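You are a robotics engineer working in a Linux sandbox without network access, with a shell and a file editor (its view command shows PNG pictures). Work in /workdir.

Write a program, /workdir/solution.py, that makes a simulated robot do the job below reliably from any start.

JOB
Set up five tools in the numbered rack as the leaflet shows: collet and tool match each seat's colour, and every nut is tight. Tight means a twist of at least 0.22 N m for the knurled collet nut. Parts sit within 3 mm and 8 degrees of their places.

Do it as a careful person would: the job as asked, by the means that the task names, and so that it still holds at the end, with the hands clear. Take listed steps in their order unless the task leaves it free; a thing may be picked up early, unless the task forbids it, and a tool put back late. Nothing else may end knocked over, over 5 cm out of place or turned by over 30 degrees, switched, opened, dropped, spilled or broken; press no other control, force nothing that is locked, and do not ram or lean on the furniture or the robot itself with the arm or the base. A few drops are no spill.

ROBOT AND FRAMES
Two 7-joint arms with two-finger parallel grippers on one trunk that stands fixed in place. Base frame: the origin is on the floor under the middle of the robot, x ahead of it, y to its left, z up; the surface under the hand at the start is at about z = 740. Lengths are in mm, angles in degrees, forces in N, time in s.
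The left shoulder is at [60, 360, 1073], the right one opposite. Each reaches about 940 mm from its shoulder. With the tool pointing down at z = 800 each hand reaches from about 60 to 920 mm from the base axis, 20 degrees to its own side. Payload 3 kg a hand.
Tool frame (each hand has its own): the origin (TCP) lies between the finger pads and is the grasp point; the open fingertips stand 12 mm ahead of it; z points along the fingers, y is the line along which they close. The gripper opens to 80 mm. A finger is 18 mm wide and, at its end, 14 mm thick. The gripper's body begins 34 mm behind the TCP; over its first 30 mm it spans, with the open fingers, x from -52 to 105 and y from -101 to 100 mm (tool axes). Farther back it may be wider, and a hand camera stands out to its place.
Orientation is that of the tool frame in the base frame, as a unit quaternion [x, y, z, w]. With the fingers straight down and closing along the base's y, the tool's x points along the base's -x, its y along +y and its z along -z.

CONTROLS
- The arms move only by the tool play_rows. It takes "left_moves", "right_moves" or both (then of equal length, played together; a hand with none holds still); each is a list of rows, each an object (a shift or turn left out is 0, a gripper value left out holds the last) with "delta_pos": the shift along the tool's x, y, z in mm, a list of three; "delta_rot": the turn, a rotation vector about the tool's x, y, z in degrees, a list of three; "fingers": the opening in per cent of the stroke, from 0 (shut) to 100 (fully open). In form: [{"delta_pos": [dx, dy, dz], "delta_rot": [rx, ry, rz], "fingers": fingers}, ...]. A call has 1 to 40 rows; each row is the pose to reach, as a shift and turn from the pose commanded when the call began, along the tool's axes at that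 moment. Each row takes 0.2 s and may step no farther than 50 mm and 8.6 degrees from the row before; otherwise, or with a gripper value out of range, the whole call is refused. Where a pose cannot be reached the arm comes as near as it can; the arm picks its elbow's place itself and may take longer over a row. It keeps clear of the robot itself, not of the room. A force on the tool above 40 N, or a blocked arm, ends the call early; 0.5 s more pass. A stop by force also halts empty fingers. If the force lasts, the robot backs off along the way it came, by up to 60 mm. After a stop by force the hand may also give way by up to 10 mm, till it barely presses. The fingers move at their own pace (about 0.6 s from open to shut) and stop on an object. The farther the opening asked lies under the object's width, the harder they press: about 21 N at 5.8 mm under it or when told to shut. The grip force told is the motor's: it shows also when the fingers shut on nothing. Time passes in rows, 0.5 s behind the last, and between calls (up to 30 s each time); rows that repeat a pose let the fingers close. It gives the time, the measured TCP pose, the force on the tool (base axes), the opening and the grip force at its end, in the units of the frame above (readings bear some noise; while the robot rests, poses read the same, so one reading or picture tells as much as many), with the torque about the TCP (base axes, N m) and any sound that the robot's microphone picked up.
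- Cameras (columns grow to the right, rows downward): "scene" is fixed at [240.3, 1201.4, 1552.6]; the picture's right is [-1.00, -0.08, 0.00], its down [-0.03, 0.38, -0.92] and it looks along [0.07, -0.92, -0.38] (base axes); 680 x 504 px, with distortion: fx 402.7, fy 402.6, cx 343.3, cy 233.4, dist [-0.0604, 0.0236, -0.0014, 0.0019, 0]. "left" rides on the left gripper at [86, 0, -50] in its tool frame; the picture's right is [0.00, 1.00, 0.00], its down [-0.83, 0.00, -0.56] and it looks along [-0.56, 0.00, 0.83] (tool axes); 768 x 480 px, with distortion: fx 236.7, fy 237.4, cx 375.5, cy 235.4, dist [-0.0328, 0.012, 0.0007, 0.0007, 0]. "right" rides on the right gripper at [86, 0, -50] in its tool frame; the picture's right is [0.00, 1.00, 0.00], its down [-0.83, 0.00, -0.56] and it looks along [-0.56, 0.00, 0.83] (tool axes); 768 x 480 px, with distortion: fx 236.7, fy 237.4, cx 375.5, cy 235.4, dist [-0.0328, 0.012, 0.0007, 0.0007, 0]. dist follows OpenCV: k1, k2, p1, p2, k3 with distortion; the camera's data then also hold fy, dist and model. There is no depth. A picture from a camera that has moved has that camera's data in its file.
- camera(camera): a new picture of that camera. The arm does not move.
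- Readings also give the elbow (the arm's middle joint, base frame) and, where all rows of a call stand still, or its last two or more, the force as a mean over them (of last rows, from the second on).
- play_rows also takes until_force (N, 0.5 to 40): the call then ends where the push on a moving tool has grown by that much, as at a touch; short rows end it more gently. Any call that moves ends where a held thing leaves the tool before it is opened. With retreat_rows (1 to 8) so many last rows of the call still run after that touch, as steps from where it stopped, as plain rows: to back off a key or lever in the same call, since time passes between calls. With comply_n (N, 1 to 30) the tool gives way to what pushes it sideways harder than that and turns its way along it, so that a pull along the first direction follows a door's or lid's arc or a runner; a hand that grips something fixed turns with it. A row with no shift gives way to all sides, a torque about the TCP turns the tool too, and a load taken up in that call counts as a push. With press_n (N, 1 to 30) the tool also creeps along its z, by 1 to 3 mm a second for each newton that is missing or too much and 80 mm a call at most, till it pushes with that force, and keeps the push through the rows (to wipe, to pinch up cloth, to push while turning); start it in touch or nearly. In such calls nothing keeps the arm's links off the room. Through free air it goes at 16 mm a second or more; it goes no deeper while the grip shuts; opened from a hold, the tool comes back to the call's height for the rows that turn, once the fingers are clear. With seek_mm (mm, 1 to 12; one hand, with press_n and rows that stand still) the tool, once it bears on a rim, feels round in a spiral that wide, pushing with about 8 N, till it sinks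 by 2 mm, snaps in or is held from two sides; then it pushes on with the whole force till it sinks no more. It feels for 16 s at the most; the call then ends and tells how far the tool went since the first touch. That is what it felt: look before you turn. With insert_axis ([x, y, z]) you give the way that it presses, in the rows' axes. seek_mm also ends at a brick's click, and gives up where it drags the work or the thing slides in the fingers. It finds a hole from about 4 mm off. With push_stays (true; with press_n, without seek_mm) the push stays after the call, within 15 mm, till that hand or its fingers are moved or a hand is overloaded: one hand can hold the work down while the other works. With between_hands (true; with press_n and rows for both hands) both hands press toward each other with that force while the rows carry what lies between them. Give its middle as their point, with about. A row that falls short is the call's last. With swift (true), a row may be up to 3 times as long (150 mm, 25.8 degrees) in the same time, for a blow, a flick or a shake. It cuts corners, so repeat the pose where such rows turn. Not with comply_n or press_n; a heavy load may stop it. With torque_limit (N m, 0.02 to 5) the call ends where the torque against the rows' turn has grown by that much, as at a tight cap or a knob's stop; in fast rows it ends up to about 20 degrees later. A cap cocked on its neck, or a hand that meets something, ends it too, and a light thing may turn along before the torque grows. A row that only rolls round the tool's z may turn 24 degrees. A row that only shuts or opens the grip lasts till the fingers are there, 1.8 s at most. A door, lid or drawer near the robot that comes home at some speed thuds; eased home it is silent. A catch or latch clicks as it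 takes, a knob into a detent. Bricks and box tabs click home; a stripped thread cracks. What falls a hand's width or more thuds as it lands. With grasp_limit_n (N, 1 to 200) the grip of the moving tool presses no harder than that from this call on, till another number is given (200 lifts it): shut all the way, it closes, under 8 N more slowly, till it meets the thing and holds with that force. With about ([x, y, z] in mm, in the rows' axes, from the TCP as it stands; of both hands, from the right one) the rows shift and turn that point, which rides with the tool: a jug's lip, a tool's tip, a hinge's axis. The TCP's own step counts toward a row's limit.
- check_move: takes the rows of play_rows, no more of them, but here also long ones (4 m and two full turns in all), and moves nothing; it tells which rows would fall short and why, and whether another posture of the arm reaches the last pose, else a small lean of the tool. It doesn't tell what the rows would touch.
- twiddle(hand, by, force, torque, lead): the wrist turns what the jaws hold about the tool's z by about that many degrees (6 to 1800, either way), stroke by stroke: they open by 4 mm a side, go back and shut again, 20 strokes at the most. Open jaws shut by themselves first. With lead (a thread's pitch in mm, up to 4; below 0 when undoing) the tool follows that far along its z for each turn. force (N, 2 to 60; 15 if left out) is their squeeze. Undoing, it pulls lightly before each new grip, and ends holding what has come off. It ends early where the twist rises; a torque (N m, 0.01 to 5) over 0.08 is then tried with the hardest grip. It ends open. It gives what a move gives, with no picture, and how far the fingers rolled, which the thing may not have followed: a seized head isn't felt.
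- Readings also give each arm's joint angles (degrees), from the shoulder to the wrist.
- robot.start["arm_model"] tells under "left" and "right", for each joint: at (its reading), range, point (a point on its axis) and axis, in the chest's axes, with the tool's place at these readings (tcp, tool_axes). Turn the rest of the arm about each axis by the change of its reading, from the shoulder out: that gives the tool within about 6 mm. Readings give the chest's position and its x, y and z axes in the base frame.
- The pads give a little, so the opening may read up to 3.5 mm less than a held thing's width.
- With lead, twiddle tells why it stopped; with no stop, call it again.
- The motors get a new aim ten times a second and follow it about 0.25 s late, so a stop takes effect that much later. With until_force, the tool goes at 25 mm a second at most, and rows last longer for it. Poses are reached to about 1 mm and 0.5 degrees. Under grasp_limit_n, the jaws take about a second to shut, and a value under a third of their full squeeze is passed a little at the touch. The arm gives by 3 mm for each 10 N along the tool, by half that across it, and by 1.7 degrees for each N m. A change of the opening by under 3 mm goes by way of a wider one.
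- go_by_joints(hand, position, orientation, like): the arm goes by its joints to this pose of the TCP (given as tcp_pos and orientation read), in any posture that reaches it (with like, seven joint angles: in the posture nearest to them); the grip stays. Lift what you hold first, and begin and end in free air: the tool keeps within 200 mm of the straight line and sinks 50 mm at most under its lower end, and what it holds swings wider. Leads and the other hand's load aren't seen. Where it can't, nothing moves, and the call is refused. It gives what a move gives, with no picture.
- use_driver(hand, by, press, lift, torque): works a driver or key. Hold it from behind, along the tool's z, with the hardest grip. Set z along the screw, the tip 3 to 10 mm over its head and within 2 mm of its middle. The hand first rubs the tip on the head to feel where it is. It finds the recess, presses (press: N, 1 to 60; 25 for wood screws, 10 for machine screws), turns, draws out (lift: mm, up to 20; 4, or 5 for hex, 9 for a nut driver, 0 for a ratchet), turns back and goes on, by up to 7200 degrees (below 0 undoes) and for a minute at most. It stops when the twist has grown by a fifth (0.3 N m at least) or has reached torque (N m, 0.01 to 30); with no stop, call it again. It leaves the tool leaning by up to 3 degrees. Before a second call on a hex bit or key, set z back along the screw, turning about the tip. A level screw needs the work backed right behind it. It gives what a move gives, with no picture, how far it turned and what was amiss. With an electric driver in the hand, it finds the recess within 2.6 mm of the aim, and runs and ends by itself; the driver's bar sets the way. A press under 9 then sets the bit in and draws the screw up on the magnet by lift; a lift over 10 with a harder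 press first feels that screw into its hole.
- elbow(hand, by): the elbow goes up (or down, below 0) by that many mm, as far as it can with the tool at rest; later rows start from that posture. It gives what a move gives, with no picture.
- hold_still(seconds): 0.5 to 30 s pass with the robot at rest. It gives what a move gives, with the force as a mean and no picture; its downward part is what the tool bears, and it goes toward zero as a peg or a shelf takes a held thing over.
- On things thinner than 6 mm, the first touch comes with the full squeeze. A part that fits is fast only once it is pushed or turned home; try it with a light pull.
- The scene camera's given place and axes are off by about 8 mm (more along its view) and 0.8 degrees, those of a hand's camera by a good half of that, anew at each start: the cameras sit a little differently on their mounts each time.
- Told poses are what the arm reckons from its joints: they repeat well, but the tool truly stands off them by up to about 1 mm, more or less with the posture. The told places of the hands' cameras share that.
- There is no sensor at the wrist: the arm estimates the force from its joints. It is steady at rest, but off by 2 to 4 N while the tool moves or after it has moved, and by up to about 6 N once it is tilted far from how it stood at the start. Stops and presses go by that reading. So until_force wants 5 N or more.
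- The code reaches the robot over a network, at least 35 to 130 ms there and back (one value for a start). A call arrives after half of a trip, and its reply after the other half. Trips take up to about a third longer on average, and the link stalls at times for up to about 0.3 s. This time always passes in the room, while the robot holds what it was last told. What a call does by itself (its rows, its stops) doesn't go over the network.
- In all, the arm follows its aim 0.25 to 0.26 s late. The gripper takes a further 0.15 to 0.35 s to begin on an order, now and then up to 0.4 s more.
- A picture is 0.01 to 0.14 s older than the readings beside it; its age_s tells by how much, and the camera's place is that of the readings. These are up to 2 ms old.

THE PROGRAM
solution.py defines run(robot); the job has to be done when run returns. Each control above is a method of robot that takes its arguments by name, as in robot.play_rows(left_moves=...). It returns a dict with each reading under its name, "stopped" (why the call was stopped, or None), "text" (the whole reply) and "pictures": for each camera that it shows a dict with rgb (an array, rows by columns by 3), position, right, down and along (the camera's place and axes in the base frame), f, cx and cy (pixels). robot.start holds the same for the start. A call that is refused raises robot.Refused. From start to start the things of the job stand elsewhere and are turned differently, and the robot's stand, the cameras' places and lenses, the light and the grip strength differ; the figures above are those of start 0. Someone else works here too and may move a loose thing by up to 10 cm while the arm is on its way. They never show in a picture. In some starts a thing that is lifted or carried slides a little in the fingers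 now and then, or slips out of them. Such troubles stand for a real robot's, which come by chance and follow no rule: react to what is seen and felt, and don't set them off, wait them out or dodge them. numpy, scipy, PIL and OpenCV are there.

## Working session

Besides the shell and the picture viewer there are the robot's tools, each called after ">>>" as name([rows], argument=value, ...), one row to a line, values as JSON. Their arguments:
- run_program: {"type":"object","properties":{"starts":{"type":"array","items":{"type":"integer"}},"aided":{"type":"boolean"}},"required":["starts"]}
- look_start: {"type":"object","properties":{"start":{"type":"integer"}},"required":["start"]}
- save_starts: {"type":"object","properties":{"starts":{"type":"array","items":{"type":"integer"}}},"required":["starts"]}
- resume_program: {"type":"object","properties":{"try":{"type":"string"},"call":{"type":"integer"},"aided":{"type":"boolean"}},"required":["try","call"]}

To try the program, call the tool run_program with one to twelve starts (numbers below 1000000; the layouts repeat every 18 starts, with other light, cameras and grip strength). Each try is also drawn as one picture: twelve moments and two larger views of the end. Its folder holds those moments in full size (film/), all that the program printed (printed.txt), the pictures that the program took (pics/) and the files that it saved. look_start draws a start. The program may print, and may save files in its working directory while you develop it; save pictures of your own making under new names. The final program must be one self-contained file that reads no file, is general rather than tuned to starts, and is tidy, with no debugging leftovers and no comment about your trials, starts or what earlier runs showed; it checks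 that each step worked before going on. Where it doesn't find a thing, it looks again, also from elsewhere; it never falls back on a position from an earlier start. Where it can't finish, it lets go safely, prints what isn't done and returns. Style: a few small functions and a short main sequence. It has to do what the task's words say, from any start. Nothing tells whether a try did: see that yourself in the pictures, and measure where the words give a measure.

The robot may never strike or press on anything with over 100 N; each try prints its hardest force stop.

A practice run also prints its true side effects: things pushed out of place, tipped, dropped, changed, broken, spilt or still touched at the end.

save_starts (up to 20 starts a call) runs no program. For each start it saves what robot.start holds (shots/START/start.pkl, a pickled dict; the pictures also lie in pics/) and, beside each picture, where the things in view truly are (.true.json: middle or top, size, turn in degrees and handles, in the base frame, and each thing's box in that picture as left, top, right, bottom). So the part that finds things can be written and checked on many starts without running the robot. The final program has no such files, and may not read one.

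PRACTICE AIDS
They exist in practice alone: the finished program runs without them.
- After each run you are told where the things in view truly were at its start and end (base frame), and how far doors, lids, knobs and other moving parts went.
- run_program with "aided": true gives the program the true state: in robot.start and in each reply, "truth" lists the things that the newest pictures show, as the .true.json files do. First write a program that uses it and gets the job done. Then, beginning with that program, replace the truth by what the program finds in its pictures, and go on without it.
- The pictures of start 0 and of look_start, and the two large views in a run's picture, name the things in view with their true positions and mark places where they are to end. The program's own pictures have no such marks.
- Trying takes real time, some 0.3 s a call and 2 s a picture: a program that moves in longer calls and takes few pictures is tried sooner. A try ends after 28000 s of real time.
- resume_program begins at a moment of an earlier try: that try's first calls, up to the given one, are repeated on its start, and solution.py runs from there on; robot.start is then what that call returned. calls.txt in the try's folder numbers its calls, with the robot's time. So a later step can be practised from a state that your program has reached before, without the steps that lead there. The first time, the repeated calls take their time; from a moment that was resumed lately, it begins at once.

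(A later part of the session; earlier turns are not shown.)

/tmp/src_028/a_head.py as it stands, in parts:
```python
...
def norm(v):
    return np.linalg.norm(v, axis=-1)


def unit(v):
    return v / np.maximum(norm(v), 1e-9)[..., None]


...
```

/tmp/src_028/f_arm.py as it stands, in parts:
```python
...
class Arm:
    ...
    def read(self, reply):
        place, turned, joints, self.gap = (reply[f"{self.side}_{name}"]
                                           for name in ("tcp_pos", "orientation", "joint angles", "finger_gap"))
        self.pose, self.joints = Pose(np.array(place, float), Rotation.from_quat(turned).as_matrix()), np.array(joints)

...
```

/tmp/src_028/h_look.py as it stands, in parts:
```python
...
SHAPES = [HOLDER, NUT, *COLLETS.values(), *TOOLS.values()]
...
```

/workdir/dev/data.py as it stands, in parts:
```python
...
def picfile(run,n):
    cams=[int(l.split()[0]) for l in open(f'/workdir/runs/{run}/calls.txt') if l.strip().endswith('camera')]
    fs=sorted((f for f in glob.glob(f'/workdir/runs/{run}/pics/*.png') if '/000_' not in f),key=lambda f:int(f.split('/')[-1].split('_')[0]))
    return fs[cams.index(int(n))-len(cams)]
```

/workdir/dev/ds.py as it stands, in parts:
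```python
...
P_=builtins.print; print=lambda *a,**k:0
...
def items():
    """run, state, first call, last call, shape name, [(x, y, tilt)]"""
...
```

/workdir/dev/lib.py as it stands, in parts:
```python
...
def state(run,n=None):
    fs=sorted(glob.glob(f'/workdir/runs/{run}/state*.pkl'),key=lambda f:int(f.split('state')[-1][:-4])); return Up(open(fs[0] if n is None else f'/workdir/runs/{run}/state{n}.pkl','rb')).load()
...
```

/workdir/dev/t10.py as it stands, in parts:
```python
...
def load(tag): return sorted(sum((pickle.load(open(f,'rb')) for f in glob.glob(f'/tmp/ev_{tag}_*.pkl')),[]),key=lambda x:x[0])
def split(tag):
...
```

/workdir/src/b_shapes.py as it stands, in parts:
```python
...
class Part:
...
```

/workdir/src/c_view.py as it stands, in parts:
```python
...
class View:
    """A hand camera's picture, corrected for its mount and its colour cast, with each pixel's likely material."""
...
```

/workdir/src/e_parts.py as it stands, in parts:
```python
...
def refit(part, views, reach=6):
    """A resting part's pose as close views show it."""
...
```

```bash
cd /workdir; cat > dev/t14.py <<'EOF'
# accuracy of refit at inspections
__name__='x'; exec(open('/workdir/dev/ds.py').read())
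E={}
for run in ['026_start55','026_start60','026_start64','026_start70','028_start26','028_start46','028_start59','027_start58','027_start63','027_start65']:
    txt=open(f'/workdir/runs/{run}/log.txt').read(); _,arms,B,_=state(run)
    for m in re.finditer(r'\[(\d+)\] \[(\d+)\] inspect ([a-z ]+) \[(.*?)\] \[(.*?)\] ([\d.]+) moved \[(.*?)\] \| err \[(.*?)\] tilt (\d+)',txt):
        mid,ax,mv,err=(np.array(m[i].split(),float) for i in(4,5,7,8))
        if norm(err)>5: continue
        sh=next(s for s in SHAPES if s.name==m[3]); vs=[View(load(f),a.mount,a.gain) for n in m.group(1,2) for f in [picfile(run,n)] for a in [arms['right' in f]]]
        p=refit(Part(sh,mid-mv*[1,1,0],unit(ax)),vs); kind=(m[3] if 'white' in m[3] else m[3].split()[-1])+(' lying' if int(m[9])>20 else '')
        E.setdefault(kind,[]).append((*(p.middle-mid+err)[:2],p.score))
for k,v in sorted(E.items()): v=np.array(v); P_(f'{k:20}{len(v):3} mean',v[:,:2].mean(0),'sd',v[:,:2].std(0),'max',norm(v[:,:2]).max().round(1),'score',np.percentile(v[:,2],[0,10,50]))
EOF
cd dev; export OMP_NUM_THREADS=1 OPENBLAS_NUM_THREADS=1; (BOOST=0 CS=0.6 python t14.py > /tmp/a.txt &  BOOST=2 CS=0.3 python t14.py > /tmp/b.txt; wait);  (BOOST=2 CS=0.45 python t14.py > /tmp/c.txt &  BOOST=1 CS=0.35 python t14.py > /tmp/d.txt; wait); tail -n 20 /tmp/[abcd].txt
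```

```text
==> /tmp/a.txt <==

==> /tmp/b.txt <==

==> /tmp/c.txt <==

==> /tmp/d.txt <==Traceback (most recent call last):
  File "/workdir/dev/t14.py", line 9, in <module>
    sh=next(s for s in SHAPES if s.name==m[3]); vs=[View(load(f),a.mount,a.gain) for n in m.group(1,2) for f in [picfile(run,n)] for a in [arms['right' in f]]]
                                                                                                                 ~~~~~~~^^^^^^^
  File "/workdir/dev/data.py", line 21, in picfile
    return fs[cams.index(int(n))-len(cams)]
              ~~~~~~~~~~^^^^^^^^
ValueError: 298 is not in list
Traceback (most recent call last):
  File "/workdir/dev/t14.py", line 9, in <module>
    sh=next(s for s in SHAPES if s.name==m[3]); vs=[View(load(f),a.mount,a.gain) for n in m.group(1,2) for f in [picfile(run,n)] for a in [arms['right' in f]]]
                                                                                                                 ~~~~~~~^^^^^^^
  File "/workdir/dev/data.py", line 21, in picfile
    return fs[cams.index(int(n))-len(cams)]
              ~~~~~~~~~~^^^^^^^^
ValueError: 298 is not in list
Traceback (most recent call last):
  File "/workdir/dev/t14.py", line 9, in <module>
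    sh=next(s for s in SHAPES if s.name==m[3]); vs=[View(load(f),a.mount,a.gain) for n in m.group(1,2) for f in [picfile(run,n)] for a in [arms['right' in f]]]
                                                                                                                 ~~~~~~~^^^^^^^
  File "/workdir/dev/data.py", line 21, in picfile
    return fs[cams.index(int(n))-len(cams)]
              ~~~~~~~~~~^^^^^^^^
ValueError: 298 is not in list
Traceback (most recent call last):
  File "/workdir/dev/t14.py", line 9, in <module>
    sh=next(s for s in SHAPES if s.name==m[3]); vs=[View(load(f),a.mount,a.gain) for n in m.group(1,2) for f in [picfile(run,n)] for a in [arms['right' in f]]]
                                                                                                                 ~~~~~~~^^^^^^^
  File "/workdir/dev/data.py", line 21, in picfile
    return fs[cams.index(int(n))-len(cams)]
              ~~~~~~~~~~^^^^^^^^
ValueError: 298 is not in list
```

```bash
cd /workdir && ls && wc -l src/* && cat src/a_head.py src/b_shapes.py src/c_view.py
```

```text
build.sh
crop.py
dev
drops.sh
drp.py
ed.py
ep.py
lg.sh
mont.py
pics
pm.py
runs
seg.sh
shots
sm.sh
solution.py
src
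start0
tab.py
v
   60 src/a_head.py
  138 src/b_shapes.py
   93 src/c_view.py
  252 src/d_fixtures.py
  106 src/e_parts.py
  275 src/f_arm.py
  225 src/g_plan.py
  152 src/h_look.py
  322 src/i_job.py
 1623 total
"""Set up five tools in the numbered rack: holders, then collets, then tools, then nuts, done up tight.

Lengths are in mm and angles in degrees; places are in the base frame unless said otherwise.
"""
import contextlib
import functools
import itertools
from dataclasses import dataclass, replace

import cv2
import numpy as np
from scipy import ndimage
from scipy.optimize import approx_fprime, least_squares
from scipy.spatial import cKDTree
from scipy.spatial.transform import Rotation, Slerp

X, Y, Z = np.eye(3)
TABLE = 740.0


# ---------------------------------------------------------------- geometry

def norm(v):
    return np.linalg.norm(v, axis=-1)


def unit(v):
    return v / np.maximum(norm(v), 1e-9)[..., None]


def turn(axis, degrees):
    return Rotation.from_rotvec(np.multiply.outer(np.radians(degrees), axis)).as_matrix()


def rotvec(matrix):
    return np.degrees(Rotation.from_matrix(matrix).as_rotvec())


def down(yaw=0.0, pitch=0.0):
    """Tool axes with the fingers down; a positive pitch leans the fingers toward the camera's side."""
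    return turn(Z, yaw) @ np.diag([-1.0, 1.0, -1.0]) @ turn(Y, pitch)


def lattice(xs, ys, zs):
    return np.stack(np.meshgrid(xs, ys, zs, indexing="ij"), -1).astype(float)


def circle(radius, count):
    angles = np.arange(count) * 2 * np.pi / count
    return radius * np.c_[np.cos(angles), np.sin(angles), np.zeros(count)]


def frames(axes, toward):
    """Frames, as rows, with z along the axes and x as near to a given way as can be."""
    side = unit(np.cross(axes, toward))
    return np.stack([np.cross(side, axes), side, axes], -2)


def disc(radius):
    return np.uint8(np.hypot(*np.ogrid[-radius:radius + 1, -radius:radius + 1]) < radius + 0.5)


# ---------------------------------------------------------------- what the things look like

WOOD = np.array([0.60, 0.46, 0.34])
SHANKS = {"red": 8, "yellow": 6, "green": 12, "blue": 7, "white": 10}
FLUTES = {"red": "mirror", "yellow": "mirror", "green": "mirror", "blue": "black", "white": "black"}
MATERIALS = [*SHANKS, "steel", "slate", "black", "wood", "mirror"]
RACK_TOP = TABLE + 72
SEATS = lattice([0], np.arange(2, -3, -1) * 74, [0]).reshape(-1, 3)  # from the middle of the rack's top
LABELS = SEATS + [-32.8, 21.5, 0]
BOOST = float(__import__('os').environ.get('BOOST', 2))
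CS = float(__import__('os').environ.get('CS', 0.6))
SIDE = __import__('os').environ.get('SIDE', 'mirror')
RANDOM = np.random.default_rng(0)


@dataclass
class Fit:
    """How a part goes into its place."""
    home: float  # the height of its middle over the rack's top
    rim: float  # how far above that it first can meet something
    rest: float  # how far above that it rests till it is turned
    slack: float  # how much higher than meant it may be let go


class Shape:
    """A turned part. Its profile runs from the bottom round the outside into the bore: (height, radius, material)."""

    def __init__(self, name, profile, mark, rests, fit):
        self.name, self.profile, self.fit = name, profile, fit
        self.mark = mark  # its most telling patch: material, height, size
        self.rests = rests  # the tilts at which it can lie
        self.heights, self.radii = np.array([row[:2] for row in profile], float).T
        self.half = self.heights.max()
        self.cloud = self.surface(2.0)[0]
        self.core = np.linspace(-0.7, 0.7, 9) * self.half
        self.core_radii = np.array([norm(self.cloud[abs(self.cloud[:, 2] - height) < 2, :2]).max() for height in self.core])

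    def surface(self, step):
        points, labels = [], []
        for (h0, r0, _), (h1, r1, material) in itertools.pairwise(self.profile):
            for h, r in np.linspace((h0, r0), (h1, r1), int(np.hypot(h1 - h0, r1 - r0) / step) + 2):
                points.append(circle(r, int(2 * np.pi * r / step) + 1) + h * Z)
                labels += [MATERIALS.index(material)] * len(points[-1])
        return np.vstack(points), np.array(labels)

    def depth(self, axes):
        """How far below its middle the part reaches."""
        up = np.clip(axes[..., 2:], -1, 1)
        return (self.radii * np.sqrt(1 - up ** 2) - self.heights * up).max(-1)

    def sketches(self):
        """The sketches for every 6 degrees between the part's axis and the line of sight."""
        cell = norm(self.cloud).max() / 70
        points, labels = self.surface(cell / 2)
        rings = [circle(radius, 300) + height * Z for height, radius in zip(self.heights, self.radii)]
        flanks = [points[points[:, 1] == 0] @ turn(Z, angle) for angle in (90, -90)]
        sides = (sketch(points, labels, np.vstack(rings + flanks), angle, cell) for angle in range(0, 181, 6))
        return [np.array(column) for column in zip(*sides)]


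def sketch(points, labels, curves, angle, cell):
    """What shows of a surface from one side: patches and their materials, edges with their normals and materials."""
    def cells(places):
        return tuple((np.rint(places @ frame[:, :2] / cell).astype(int) + 80).T)

    def spread(weights, pairs):
        total = np.cumsum(weights * (np.arange(161) >= 80))
        rows, columns = np.divmod(np.searchsorted(total, (np.arange(pairs) + RANDOM.random(pairs)) / pairs * total[-1]), 161)
        return np.tile(rows, 2), np.tile(columns, 2)

    def mirrored(vectors):
        return np.float32(vectors * np.repeat([[1, 1, 1], [1, -1, 1]], len(vectors) // 2, 0))

    frame = turn(Y, angle)
    order = np.argsort(points @ frame[:, 2])
    nearest = np.full((161, 161), -1)
    nearest[cells(points[order])] = order
    image, depth = np.where(nearest < 0, -1, labels[nearest]), np.where(nearest < 0, -99, points[nearest] @ frame[:, 2])
    normals, share, rim = np.zeros(image.shape + (3,)), np.zeros(image.shape), np.zeros(image.shape, bool)
    for label in np.unique(image)[1:]:
        patch = ndimage.binary_opening(image == label)
        slope = np.stack(np.gradient(cv2.GaussianBlur(patch.astype(float), None, 2)), -1)
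        normals[patch] = -unit(slope[patch]) @ frame.T[:2]
        rim |= patch & ~ndimage.binary_erosion(patch)
        share[patch] = 3 if MATERIALS[label] in SHANKS else 0.5 if MATERIALS[label] == "mirror" else 1
    inner, edge = spread(share * ~rim, 24), spread(share * rim, 52)
    curves = curves[curves @ frame[:, 2] > ndimage.minimum_filter(depth, 3)[cells(curves)] - cell]
    edges = curves[cKDTree(curves @ frame[:, :2] / cell + 80).query(np.transpose(edge) + normals[edge] @ frame[:, :2] / 2)[1]]
    return mirrored(points[nearest[inner]]), image[inner], mirrored(edges), mirrored(normals[edge]), image[edge]


def collet_shape(colour):
    bore = SHANKS[colour] / 2 + 0.2
    profile = [(-10, 0, ""), (-10, bore, "black"), (-16, bore, "black"), (-16, 6.5, "mirror"), (7, 9.5, "mirror"),
               (8, 8.8, "mirror"), (16, 8.8, colour), (16, bore, colour), (0, bore, "black"), (0, 0, "black")]
    return Shape(f"{colour} collet", profile, (colour, 14, 7), (0, 83, 180), Fit(50, 22, 0, 6))


def tool_shape(colour):
    radius, flutes = SHANKS[colour] / 2, FLUTES[colour]
    profile = [(-37.5, 0, ""), (-37.5, radius, "mirror"), (-1, radius, "mirror"), (9, radius, colour),
               (12, radius, "mirror"), (36, radius, flutes), (37.5, 0, flutes)]
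    return Shape(f"{colour} tool", profile, (colour, 4, 4), (90,), Fit(71.5, 32, 0, 14))


HOLDER = Shape("holder", [(-61, 0, ""), (-61, 4, "black"), (-56, 5.2, "black"), (-53, 3, "black"), (-46, 3, "black"),
                          (-46, 7.5, "black"), (-43, 8.2, "black"), (6.5, 15.9, "steel"), (6.5, 23, "black"),
                          (24.5, 23, "black"), (24.5, 12, "black"), (48.5, 12, "black"), (61.5, 12.4, "mirror"),
                          (61.5, 10, "black"), (40, 7, "black"), (40, 0, "black")],
               ("black", 20, 14), (0, 15, 76, 90, 180), Fit(-5, 73, 7, 18))
NUT = Shape("nut", [(6, 0, ""), (6, 6.8, "wood"), (6, 13, "mirror"), (-12, 13, "mirror"), (-12, 16.5, "steel"),
                    (9, 17, SIDE), (12, 14.5, "mirror"), (12, 6.8, "steel"), (7, 6.8, "black"), (7, 0, "black")],
            ("steel", 12, 11), (0, 90, 180), Fit(58, 62.5, 4.5, 5))
COLLETS = {colour: collet_shape(colour) for colour in SHANKS}
TOOLS = {colour: tool_shape(colour) for colour in SHANKS}


@dataclass(eq=False)
class Part:
    shape: Shape
    middle: np.ndarray
    axis: np.ndarray
    score: float = 1.0

    def at(self, height):
        return self.middle + height * self.axis

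    def above(self, rise):
        return replace(self, middle=self.middle + rise * Z)

    def cloud(self):
        return self.middle + self.shape.cloud @ frames(self.axis, X + 0.1 * Y)

    def core(self):
        return self.at(self.shape.core[:, None])


# ---------------------------------------------------------------- pictures

class View:
    """A hand camera's picture, corrected for its mount and its colour cast, with each pixel's likely material."""

    def __init__(self, picture, mount, gain):
        self.picture = picture
        self.remount(mount)
        log = np.log(picture["rgb"] * gain + 0.02).astype(np.float32)
        looks = materials(cv2.GaussianBlur(log, None, 0.6))
        light = log.mean(2, keepdims=True)
        vivid = log + BOOST * cv2.GaussianBlur(log - light, None, 0.6) / (1 + (0.15 / np.exp(light)) ** 2)
        self.tones = np.uint8((50 * vivid + 200).clip(0, 255))  # 50 steps to a factor of e
        self.materials = np.uint8(255 * np.vstack([looks[material] for material in MATERIALS]))
        self.clear = np.zeros(log.shape[:2], np.uint8)  # where the gripper hides nothing
        self.clear[3:285, 3:-3] = 1

    def remount(self, mount):
        told = np.array([self.picture[axis] for axis in ("right", "down", "along")]).T
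        self.axes = told @ turn(mount[3:], 1)
        self.eye = self.picture["position"] + told @ mount[:3]

    def unmask(self, palm, *fingers):
        """Open the view between and beside the fingers, given by their points, down to the edge of the palm."""
        self.clear[3:int(self.pixels(palm)[0, 1]), 3:-3] = 1
        for finger in fingers:
            cv2.fillConvexPoly(self.clear, cv2.convexHull(np.int32(self.pixels(finger).round())), 0)

    def pixels(self, points):
        f, fy, cx, cy = (float(self.picture[name]) for name in ("f", "fy", "cx", "cy"))
        k1, k2, p1, p2, k3 = map(float, self.picture["dist"])
        local = (np.float32(points) - np.float32(self.eye)) @ np.float32(self.axes)
        depth = np.maximum(local[..., 2], 1)
        x, y = local[..., 0] / depth, local[..., 1] / depth
        r = np.minimum(x * x + y * y, 5)
        scale = 1 + r * (k1 + r * (k2 + r * k3)) + 2 * (p1 * y + p2 * x)
        return np.stack([f * (x * scale + p2 * r) + cx, fy * (y * scale + p1 * r) + cy], -1)

    def log_colour(self, pixels):
        return sample(self.tones, pixels) / np.float32(50)

    def looks_like(self, material, pixels):
        """How much pixels look like a material, given by its name or by a number for each pixel."""
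        number = MATERIALS.index(material) if isinstance(material, str) else material
        return sample(self.materials, pixels + np.float32(np.multiply.outer(number, [0, len(self.tones)]))) / np.float32(255)


def materials(log):
    """How much each pixel looks like each material, from 0 to 1."""
    def over(value, limit, softness=0.05):
        return 0.5 + 0.5 * np.tanh((value - limit) / (2 * softness))

    light = np.exp(log).mean(2)
    redness, blueness = log[..., 0] - log[..., 1], log[..., 2] - log[..., 1]
    grey = over(0.19, np.hypot(redness - 0.05, blueness + 0.04), 0.02)
    wood = over(0.2, np.hypot(redness - 0.3, blueness + 0.38), 0.02) * over(light, 0.11, 0.015)
    lit, area = (cv2.GaussianBlur(image, None, 25) + 0.02 for image in (wood * light / 0.48, wood))
    light = light / (lit / area) ** 0.8  # the wood nearby tells how deep the shade is
    return {"red": over(redness, 0.6) * over(blueness, -0.5) * over(light, 0.12, 0.02),
            "yellow": over(-0.75, blueness) * over(0.42, redness, 0.02) * over(light, 0.2, 0.02),
            "green": over(-0.12, redness) * over(-0.2, blueness),
            "blue": over(-0.1, redness) * over(blueness, 0.17),
            "white": grey * over(light, 0.42),
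            "steel": grey * over(light, 0.27, 0.03),
            "slate": grey * over(0.45, light, 0.03),
            "mirror": 0.5 + 0.5 * grey * over(light, 0.2, 0.03),
            "black": over(0.22, light, 0.025),
            "wood": wood}


def colour_gain(pictures):
    """The gain per colour that gives the bench's wood its usual look."""
    return WOOD / np.median(np.vstack([picture["rgb"][:285:4, ::4].reshape(-1, 3) for picture in pictures]), 0)


def sample(image, pixels):
    """Bilinear values of an image at any array of pixel places; 0 outside it."""
    flat = pixels.reshape(-1, 2)
    padded = np.pad(flat, ((0, -len(flat) % 512), (0, 0))).reshape(-1, 512, 2)
    values = cv2.remap(image, padded, None, cv2.INTER_LINEAR).reshape((-1,) + image.shape[2:])
    return values[:len(flat)].reshape(pixels.shape[:-1] + image.shape[2:])


def fused(views, material, points):
    """How much points in space look like a material, trusting most the views from right above them."""
    total, weights = 0, 1e-3
    for view in views:
        pixels = view.pixels(points)
        weight = sample(view.clear, pixels) * unit(np.float32(view.eye - points))[..., 2] ** 8
        total, weights = total + weight * view.looks_like(material, pixels), weights + weight
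    return total / weights
```

```bash
cd /workdir && cat src/d_fixtures.py src/e_parts.py
```

```text
# ---------------------------------------------------------------- finding the fixtures

@dataclass
class Fixture:
    """A thing that stands flat on the bench: the middle of its top and its turn."""
    top: np.ndarray
    yaw: float

    def at(self, points):
        return self.top + points @ turn(Z, self.yaw).T


def outline(half_x, half_y):
    along = np.linspace(-0.95, 0.95, 8)
    corners = np.vstack([lattice(along, [-1, 1], [0]).reshape(-1, 3), lattice([-1, 1], along, [0]).reshape(-1, 3)])
    return corners * [half_x, half_y, 0]


def rectangle(material, half_x, half_y):
    """Marks of a rectangle: its material lies just inside of its outline, and not just outside."""
    return [(material, outline(half_x + d, half_y + d), -np.sign(d) / 2) for d in (-7, -2, 2, 7)]


def find_fixture(views, height, marks, near=None):
    """Where marks (material, points, weight) on a level face fit the views best, and how well."""
    corner, cell = np.array([200.0, -700.0]), 2.0
    plane = lattice(corner[0] + cell * np.arange(500), corner[1] + cell * np.arange(700), [height])[:, :, 0]
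    maps = {material: fused(views, material, plane) for material in {mark[0] for mark in marks}}
    best = (0, near or Fixture(np.array([650, 0, height]), 0.0))
    rounds = [((30, 30), 2, 3, 0.5)] if near else [((300, 560), 8, 30, 3), ((12, 90), 2, 3, 0.5)]
    for reach, step, swing, notch in rounds + [((4, 4), 0.5, 1, 0.2)]:
        found = best[1]
        tops = found.top + lattice(*(np.arange(-r, r, step) for r in reach), [0]).reshape(-1, 3)
        for yaw in found.yaw + np.arange(-swing, swing + notch, notch):
            score = 0
            for material, points, weight in marks:
                cells = np.float32((tops[:, None, :2] + (points @ turn(Z, yaw).T)[:, :2] - corner) / cell)
                score = score + weight * sample(maps[material], cells[..., ::-1]).mean(1)
            if score.max() > best[0]:
                best = (score.max(), Fixture(tops[score.argmax()], yaw))
    return best


def find_rack(views, near=None):
    marks = [(colour, LABELS, 1) for colour in SHANKS if colour != "white"]
    marks += [(colour, LABELS - 37 * Y, -1) for colour in SHANKS if colour != "white"]
    beyond = lattice([-25, 0, 25], [-240, -220, 220, 240], [0]).reshape(-1, 3)
    marks += [("yellow", np.vstack([SEATS - 21 * Y, SEATS + 21 * Y]), 1), ("white", LABELS - 37 * Y, 1), ("steel", beyond, -1)]
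    return find_fixture(views, RACK_TOP, marks + 3 * rectangle("steel", 42, 190), near)


def find_leaflet(views):
    """The middle of the leaflet's foot."""
    foot = lattice([0], np.linspace(-205, 205, 42), [0]).reshape(-1, 3)
    inner, outer = (lattice([6, 12], np.r_[ends, -ends], [0]).reshape(-1, 3) for ends in np.array([[190, 200, 208], [213, 221, 231]]))
    marks = [("wood", foot + d * X, -np.sign(d) / 2) for d in (-9, -2, 2, 9)]
    return find_fixture(views, TABLE, marks + [("wood", inner, -0.6), ("wood", outer, 0.6), ("steel", foot + 130 * X, 0.5)])


def read_labels(views, rack):
    """The colour of each seat's label."""
    window = rack.at(LABELS[:, None] + lattice(range(-12, 13, 3), range(-15, 16, 3), [0]).reshape(-1, 3))
    looks = {colour: fused(views, colour, window).mean(1) * (colour != "white") for colour in SHANKS}
    return max(itertools.permutations(SHANKS), key=lambda order: sum(looks[c][i] for i, c in enumerate(order)))


def label_sightings(views, rack, colours, reach):
    """The middle of each coloured label in each view that shows all of it: (view, label number, pixel)."""
    window = lattice(np.arange(-7 - reach, 7.1 + reach, 0.5), np.arange(-10 - reach, 10.1 + reach, 0.5), [0])
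    for view, (number, colour) in itertools.product(views, enumerate(colours)):
        points = rack.at(LABELS[number] + window.reshape(-1, 3))
        pixels = view.pixels(points)
        weight = view.looks_like(colour, pixels) ** 2
        steep = unit(view.eye - points[0])[2] > 0.55
        if colour != "white" and steep and sample(view.clear, pixels).min() > 0.9 and 500 < weight.sum() < 1500:
            yield view, number, view.pixels(weight @ points / weight.sum())


def calibrate(views, rack, colours):
    """How a camera really sits on its mount, and where it then sees the rack, from the rack's labels."""
    def apply(guess):
        for view in views:
            view.remount(guess[:6])
        return Fixture(rack.top + np.r_[guess[6:8], 0], rack.yaw + guess[8])

    def misses(guess):
        labels = apply(guess).at(LABELS)
        errors = [(view.pixels(labels[number]) - pixel) / 0.4 for view, number, pixel in sightings]
        return np.r_[np.ravel(errors), guess / spread]

    spread = np.array([8, 8, 8, 0.8, 0.8, 0.8, 20, 20, 2])
    guess = np.zeros(9)
    for reach in (9, 4, 3):
        sightings = list(label_sightings(views, apply(guess), colours, reach))
        guess = least_squares(misses, guess, lambda g: approx_fprime(g, misses, spread / 100), loss="soft_l1").x
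    calibrate.info = (len(sightings), np.std(misses(guess)[:-9]) * 0.4, np.sqrt(np.diag(np.linalg.inv((lambda J: J.T @ J)(approx_fprime(guess, misses, spread / 100))))))  # DEV
    return guess[:6], apply(guess)


def grown(relief, margin):
    """A map of heights with all things wider by a margin."""
    return cv2.dilate(relief, disc(round(margin / Bench.CELL)))


def depth_into(relief, points):
    """How deep sets of points reach into a map of heights."""
    return (relief[Bench.cells(points)] - points[..., 2]).max(-1)


class Bench:
    """The fixtures and the loose parts on the bench, with a map of how high things reach."""
    CORNER, CELL = np.array([150.0, -800.0]), 2.0
    GRID = lattice(CORNER[0] + CELL * np.arange(500), CORNER[1] + CELL * np.arange(820), [TABLE])[:, :, 0]

    def __init__(self):
        self.rack = self.stand = self.block = self.leaflet = self.last_seen = None
        self.loose, self.seated, self.mirages, self.fumbles = [], [], [], []
        self.solid = self.footing = np.float32(self.GRID[..., 2])
        self.clutter = self.solid + 130

    def note_fixtures(self, views):
        """Map the rack and what stands round it; a thing that doesn't show stays where it was last seen."""
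        def seen(found, least, known):
            print("fixture", found)  # DEV
            return found[1] if found[0] > least else known

        self.stand = seen(find_fixture(views, TABLE + 18, rectangle("slate", 119, 47)), 0.5 if self.stand else -1, self.stand)
        self.block = seen(find_fixture(views, RACK_TOP, rectangle("blue", 104, 74.5)), 0.3, self.block)
        self.leaflet = seen(find_leaflet(views), 0.9, self.leaflet)
        self.solid = np.float32(self.GRID[..., 2])
        self.add(self.rack, 43, 191, -68)
        self.add(self.rack, 28, 191)
        self.add(self.rack, 13, 215, -60)
        for end in self.rack.at(np.outer([-184, 184], Y)):
            self.add(Fixture(end, self.rack.yaw), 43, 7)
        self.add(self.rack, 9, 175, 7)
        self.add(self.stand, 120, 48)
        if self.block:
            self.add(self.block, 105, 75.5)
        if self.leaflet:
            self.add(Fixture(self.leaflet.at(146 * X), self.leaflet.yaw), 150, 216, 260, slope=np.tan(np.radians(60)))
        self.footing = self.solid  # as yet without the edges of the rack's top, under which the fingers can reach
        self.add(self.rack, 43, 191)

    def add(self, fixture, half_x, half_y, height=0, slope=0):
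        local = (self.GRID - fixture.top) @ turn(Z, fixture.yaw)
        inside = (abs(local[..., :2]) <= [half_x, half_y]).all(2)
        self.solid = np.maximum(self.solid, np.float32(inside * (fixture.top[2] + height + slope * local[..., 0])))

    @classmethod
    def cells(cls, points):
        return tuple(((points[..., i] - cls.CORNER[i]) / cls.CELL + 0.5).astype(int).clip(0, cls.GRID.shape[i] - 1) for i in (0, 1))

    def area(self):
        return np.array([275, self.rack.top[1] - 620]), np.array([990, self.rack.top[1] + 530])

    def stack(self, seat):
        return [part for part in self.seated if norm((part.middle - seat)[:2]) < 20]

    def unseat(self, part):
        self.seated.remove(part)
        self.last_seen = part.middle

    def lacks(self, shape):
        return (len(SEATS) if shape in (HOLDER, NUT) else 1) - sum(part.shape is shape for part in self.seated)

    def rules_out(self, part):
        """Whether a sighting is too faint, is one of the rack's labels, hangs in the air or is inside of something."""
        low = part.middle[2] - part.shape.depth(part.axis)
        in_stand = part.shape in TOOLS.values() and part.axis[2] > 0.99
        if in_stand:
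            return part.score < 0.4 or self.floor(part.middle) != self.stand.top[2]
        least = 0.48 if part.shape in (HOLDER, TOOLS["white"]) else 0.54
        label = norm(self.rack.at(LABELS) - part.at(part.shape.mark[1])).min() < 20
        buried = np.median(self.footing[self.cells(part.cloud())] - part.cloud()[:, 2]) > 0
        afloat = self.floor(part.cloud()).max() < low - 8
        return part.score < least + 0.07 * (low > RACK_TOP - 8) + 0.08 * label or buried or afloat or any(
            overlap(part, other) for other in self.seated)

    def credit(self, part):
        """How far a sighting is to be believed: less at an odd tilt, and for each time that it came to nothing."""
        denials = sum(other.shape is part.shape and norm(other.middle - part.middle) < 10 for other in self.mirages)
        aslant = abs(np.degrees(np.arccos(part.axis[2].clip(-1, 1))) - (0, *part.shape.rests)).min() > 8
        usual = 0.1 if part.shape is HOLDER else 0 if part.axis[2] < 0.999 else 0.15 if part.shape in TOOLS.values() else 0.03
        return part.score + usual - 0.04 * aslant - 0.12 * denials

    def doubt(self, part):
        self.mirages.append(part)
        self.last_seen = part.middle

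    def floor(self, points):
        return self.solid[self.cells(points)]

    def relief(self, without=(), under_rack=False):
        heights = np.maximum(self.footing if under_rack else self.solid, self.clutter)
        for part in self.loose + self.seated:
            if part not in without:
                cloud = part.cloud()
                np.maximum.at(heights, self.cells(cloud), np.float32(cloud[:, 2]))
        return heights

    def note_clutter(self, views):
        """Whatever else hides the wood from every side is taken to stand there."""
        self.clutter[:] = TABLE
        standing = ~ndimage.binary_dilation(self.relief() > TABLE, disc(8))
        for height in range(4, 61, 8):
            points = self.GRID[standing] + height * Z
            bare = [sample(v.clear, p) * (v.looks_like("wood", p) + v.looks_like("yellow", p))
                    for v in views for p in [v.pixels(points)]]
            standing[standing] = np.max(bare, 0) < 0.6
            standing = ndimage.binary_opening(standing, disc(1))
            self.clutter[ndimage.binary_dilation(standing, disc(2))] = TABLE + height + 6

    def way_out(self, points):
        """A short shift along the bench after which no fixture is right above some points."""
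        solid = grown(self.solid, 2)
        for shifts in (circle(distance, 24) for distance in range(0, 90, 4)):
            if (free := depth_into(solid, points + shifts[:, None]) < 25).any():
                return 1.5 * shifts[free][(shifts[free] @ shifts[free].sum(0)).argmax()]
        return np.zeros(3)

    def open_ways(self, start, end):
        """Level ways between two places, first those that keep a load best off the fixtures and the bench's edges."""
        low, high = self.area()
        rim = ((self.GRID[..., :2] < low + 40) | (self.GRID[..., :2] > high)).any(2)
        risk = 0.06 + cv2.GaussianBlur(np.float32(rim | (self.solid > TABLE)), None, 20)
        steps = np.vstack([np.zeros(3), circle(75, 12), circle(150, 12)])
        corners = np.array([[start, start + a, end + b, end] for a in steps for b in steps])
        corners[..., 2] = min(start[2], end[2])
        legs = np.linspace(corners[:, :-1], corners[:, 1:], 20, endpoint=False, axis=2)
        costs = (risk[self.cells(legs)].mean(2) * norm(np.diff(corners, axis=1))).sum(1)
        return legs[costs.argsort()].reshape(len(costs), -1, 3)

    def hidden(self, points, eye, parts):
        """Whether a fixture or one of some parts is between points and an eye."""
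        lines = np.linspace(points, eye, 70)
        cells, heights = self.cells(lines), lines[..., 2]
        inside = heights < np.where(heights > RACK_TOP - 8, self.solid[cells], self.footing[cells])
        for part in parts:
            near = norm(lines - part.middle) < part.shape.half + 20
            inside[near] |= (norm(lines[near, None] - part.core()) < part.shape.core_radii).any(1)
        return inside.any(0)

    def best_views(self, views, point, count=4):
        """The nearest views that have a free line of sight to a point."""
        def shows(view):
            framed = sample(view.clear, view.pixels(point + circle(9, 4))).min() > 0.9
            return framed and not self.hidden(point[None] + 6 * Z, view.eye, self.seated)[0]

        return list(itertools.islice(filter(shows, sorted(views, key=lambda view: norm(view.eye - point))), count))


# ---------------------------------------------------------------- finding the parts

def likeness(shape, views, middles, axes):
    """How well the views show a part in each of many poses, from about 0 to 1."""
    total, weights = 0, 1e-9
    for view in views:
        sight = view.eye - middles
        angle = np.degrees(np.arccos(np.clip(np.sum(unit(sight) * axes, 1), -1, 1)))
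        patches, paints, edges, normals, rims = (column[np.rint(angle / 6).astype(int)] for column in shape.sketches)
        frame, origin = np.float32(frames(axes, sight)), np.float32(middles[:, None])
        across = normals * np.float32(1.5 * norm(sight) / view.picture["f"]).clip(shape.radii.max() / 12)[:, None, None]
        on, inside, outside = (view.pixels(origin + p @ frame) for p in (patches, edges - across, edges + across))
        contrast = np.tanh(norm(view.log_colour(inside) - view.log_colour(outside)) / CS)
        polarity = view.looks_like(rims, inside) - view.looks_like(rims, outside)
        seen_on, seen_edge = sample(view.clear, on), sample(view.clear, outside)
        trust = (150 / norm(sight)) ** 2
        total = total + trust * (0.3 * (seen_on * view.looks_like(paints, on)).mean(1)
                                 + (seen_edge * (0.35 * contrast + 0.35 * polarity)).mean(1))
        weights = weights + trust * np.maximum(0.3 * seen_on.mean(1) + 0.7 * seen_edge.mean(1), 0.5)
    return total / weights


def isolation(part, views, bench):
    """How far a part hides wood that ought to show, while the wood round it does show, from 0 to 1."""
    others = [other for other in bench.loose + bench.seated if other.shape is not part.shape]
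    cloud, marks = part.cloud() - part.middle, []
    for view in views:
        ways = circle(1, 24) @ frames(unit(view.eye - part.middle), X)
        rim = cloud[(cloud @ ways.T).argmax(0)]
        points = part.middle + np.array([0.3 * rim, 0.7 * rim, ways * (np.sum(rim * ways, 1)[:, None] + 6)])
        behind = view.eye + (points - view.eye) * (TABLE + 0.5 - view.eye[2]) / (points - view.eye)[..., 2:]
        pixels = view.pixels(points)
        odd = sample(view.clear, pixels) * (1 - view.looks_like("wood", pixels)) * ~bench.hidden(behind, view.eye, others)
        marks.append(odd[:2].mean() - 2 * odd[2].mean())
    return np.clip(marks, 0, 1).mean()


def fit(shape, views, middles, axes, settle, shift=3.0, swing=8.0, rounds=9):
    """The best pose near some guesses; settle() turns any poses into ones that the part can really have."""
    for shrink in 0.7 ** np.arange(rounds):
        middles, axes = settle(middles, axes)
        scores = likeness(shape, views, middles, axes)
        best = np.argsort(-scores)[:8]
        part = Part(shape, middles[best[0]], axes[best[0]], scores[best[0]])
        if part.score < 0.4 - 0.25 * shrink:
            break
        kept = np.resize(best, 96 if swing else 40)
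        noise = RANDOM.normal(size=(2, len(kept), 3)) * shrink
        noise[:, :len(best)] = 0
        middles, axes = middles[kept] + shift * noise[0], unit(axes[kept] + np.radians(swing) * noise[1])
    return part


def search(shape, views, bench, area, level, tilts, seeds=40):
    """Likely poses of parts that rest at a level within an area, given by its low and high corner."""
    material, height, size = shape.mark
    ground = lattice(*(np.arange(low, high, 3) for low, high in zip(*area)), [level])[:, :, 0]
    axes = np.vstack([circle(np.sin(t), int(1 + 23.9 * np.sin(t))) + np.cos(t) * Z for t in np.radians(tilts)])
    lifts = np.unique(np.rint((shape.depth(axes) + height * axes[:, 2]) / 4) * 4)
    marks = ndimage.gaussian_filter(np.max([fused(views, material, ground + lift * Z) for lift in lifts], 0), size / 6)
    promise = (marks - ndimage.grey_opening(marks, (1, 2 * size))).clip(None, marks - ndimage.grey_opening(marks, (2 * size, 1)))
    promise *= abs(bench.floor(ground) - level - 4) < 11
    offsets = lattice(*[np.linspace(-0.6, 0.6, 3 if len(axes) > 1 else 7) * size] * 2, [0]).reshape(-1, 1, 3)
    found = []
    while len(found) < seeds and promise.max() > 0.06:
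        seed = ground[np.unravel_index(promise.argmax(), promise.shape)]
        promise[norm(ground - seed) < 1.6 * size] = 0
        if near := bench.best_views(views, seed + lifts[0] * Z):
            guesses = (seed + offsets - height * axes).reshape(-1, 3), np.tile(axes, (len(offsets), 1))
            found.append(fit(shape, near, *guesses, resting(shape, level), swing=8 * (len(axes) > 1)))
    return found


def refit(part, views, reach=6):
    """A resting part's pose as close views show it."""
    shape, swing = part.shape, 6 * (abs(part.axis[2]) < 0.999)
    middles = part.middle + lattice(*[np.arange(-reach, reach + 1, 1.5)] * 2, [0]).reshape(-1, 3)
    settle = resting(shape, part.middle[2] - shape.depth(part.axis))
    part = fit(shape, views, middles, np.tile(part.axis, (len(middles), 1)), settle, 1.5, swing)
    return centred(part, views, lattice(*[np.linspace(-1.5, 1.5, 13)] * 2, [0]).reshape(-1, 3))


def centred(part, views, shifts):
    """The part at the middle of those shifts that the views support best."""
    scores = likeness(part.shape, views, part.middle + shifts, np.tile(part.axis, (len(shifts), 1)))
    weights = (scores - scores.max() + 0.04).clip(0)
    return replace(part, middle=part.middle + weights @ shifts / weights.sum(), score=scores.max())


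def resting(shape, level):
    return lambda middles, axes: (np.c_[middles[:, :2], level + shape.depth(axes)], axes)


def distinct(parts, bench):
    """The likeliest parts that don't claim the same room, no more of a shape than are lacking."""
    kept = []
    for part in sorted(parts, key=bench.credit, reverse=True):
        if sum(other.shape is part.shape for other in kept) < bench.lacks(part.shape) and not any(overlap(part, other) for other in kept):
            kept.append(part)
    return kept


def overlap(one, other):
    return (norm(one.core()[:, None] - other.core()) < 0.55 * (one.shape.core_radii[:, None] + other.shape.core_radii)).any()
```

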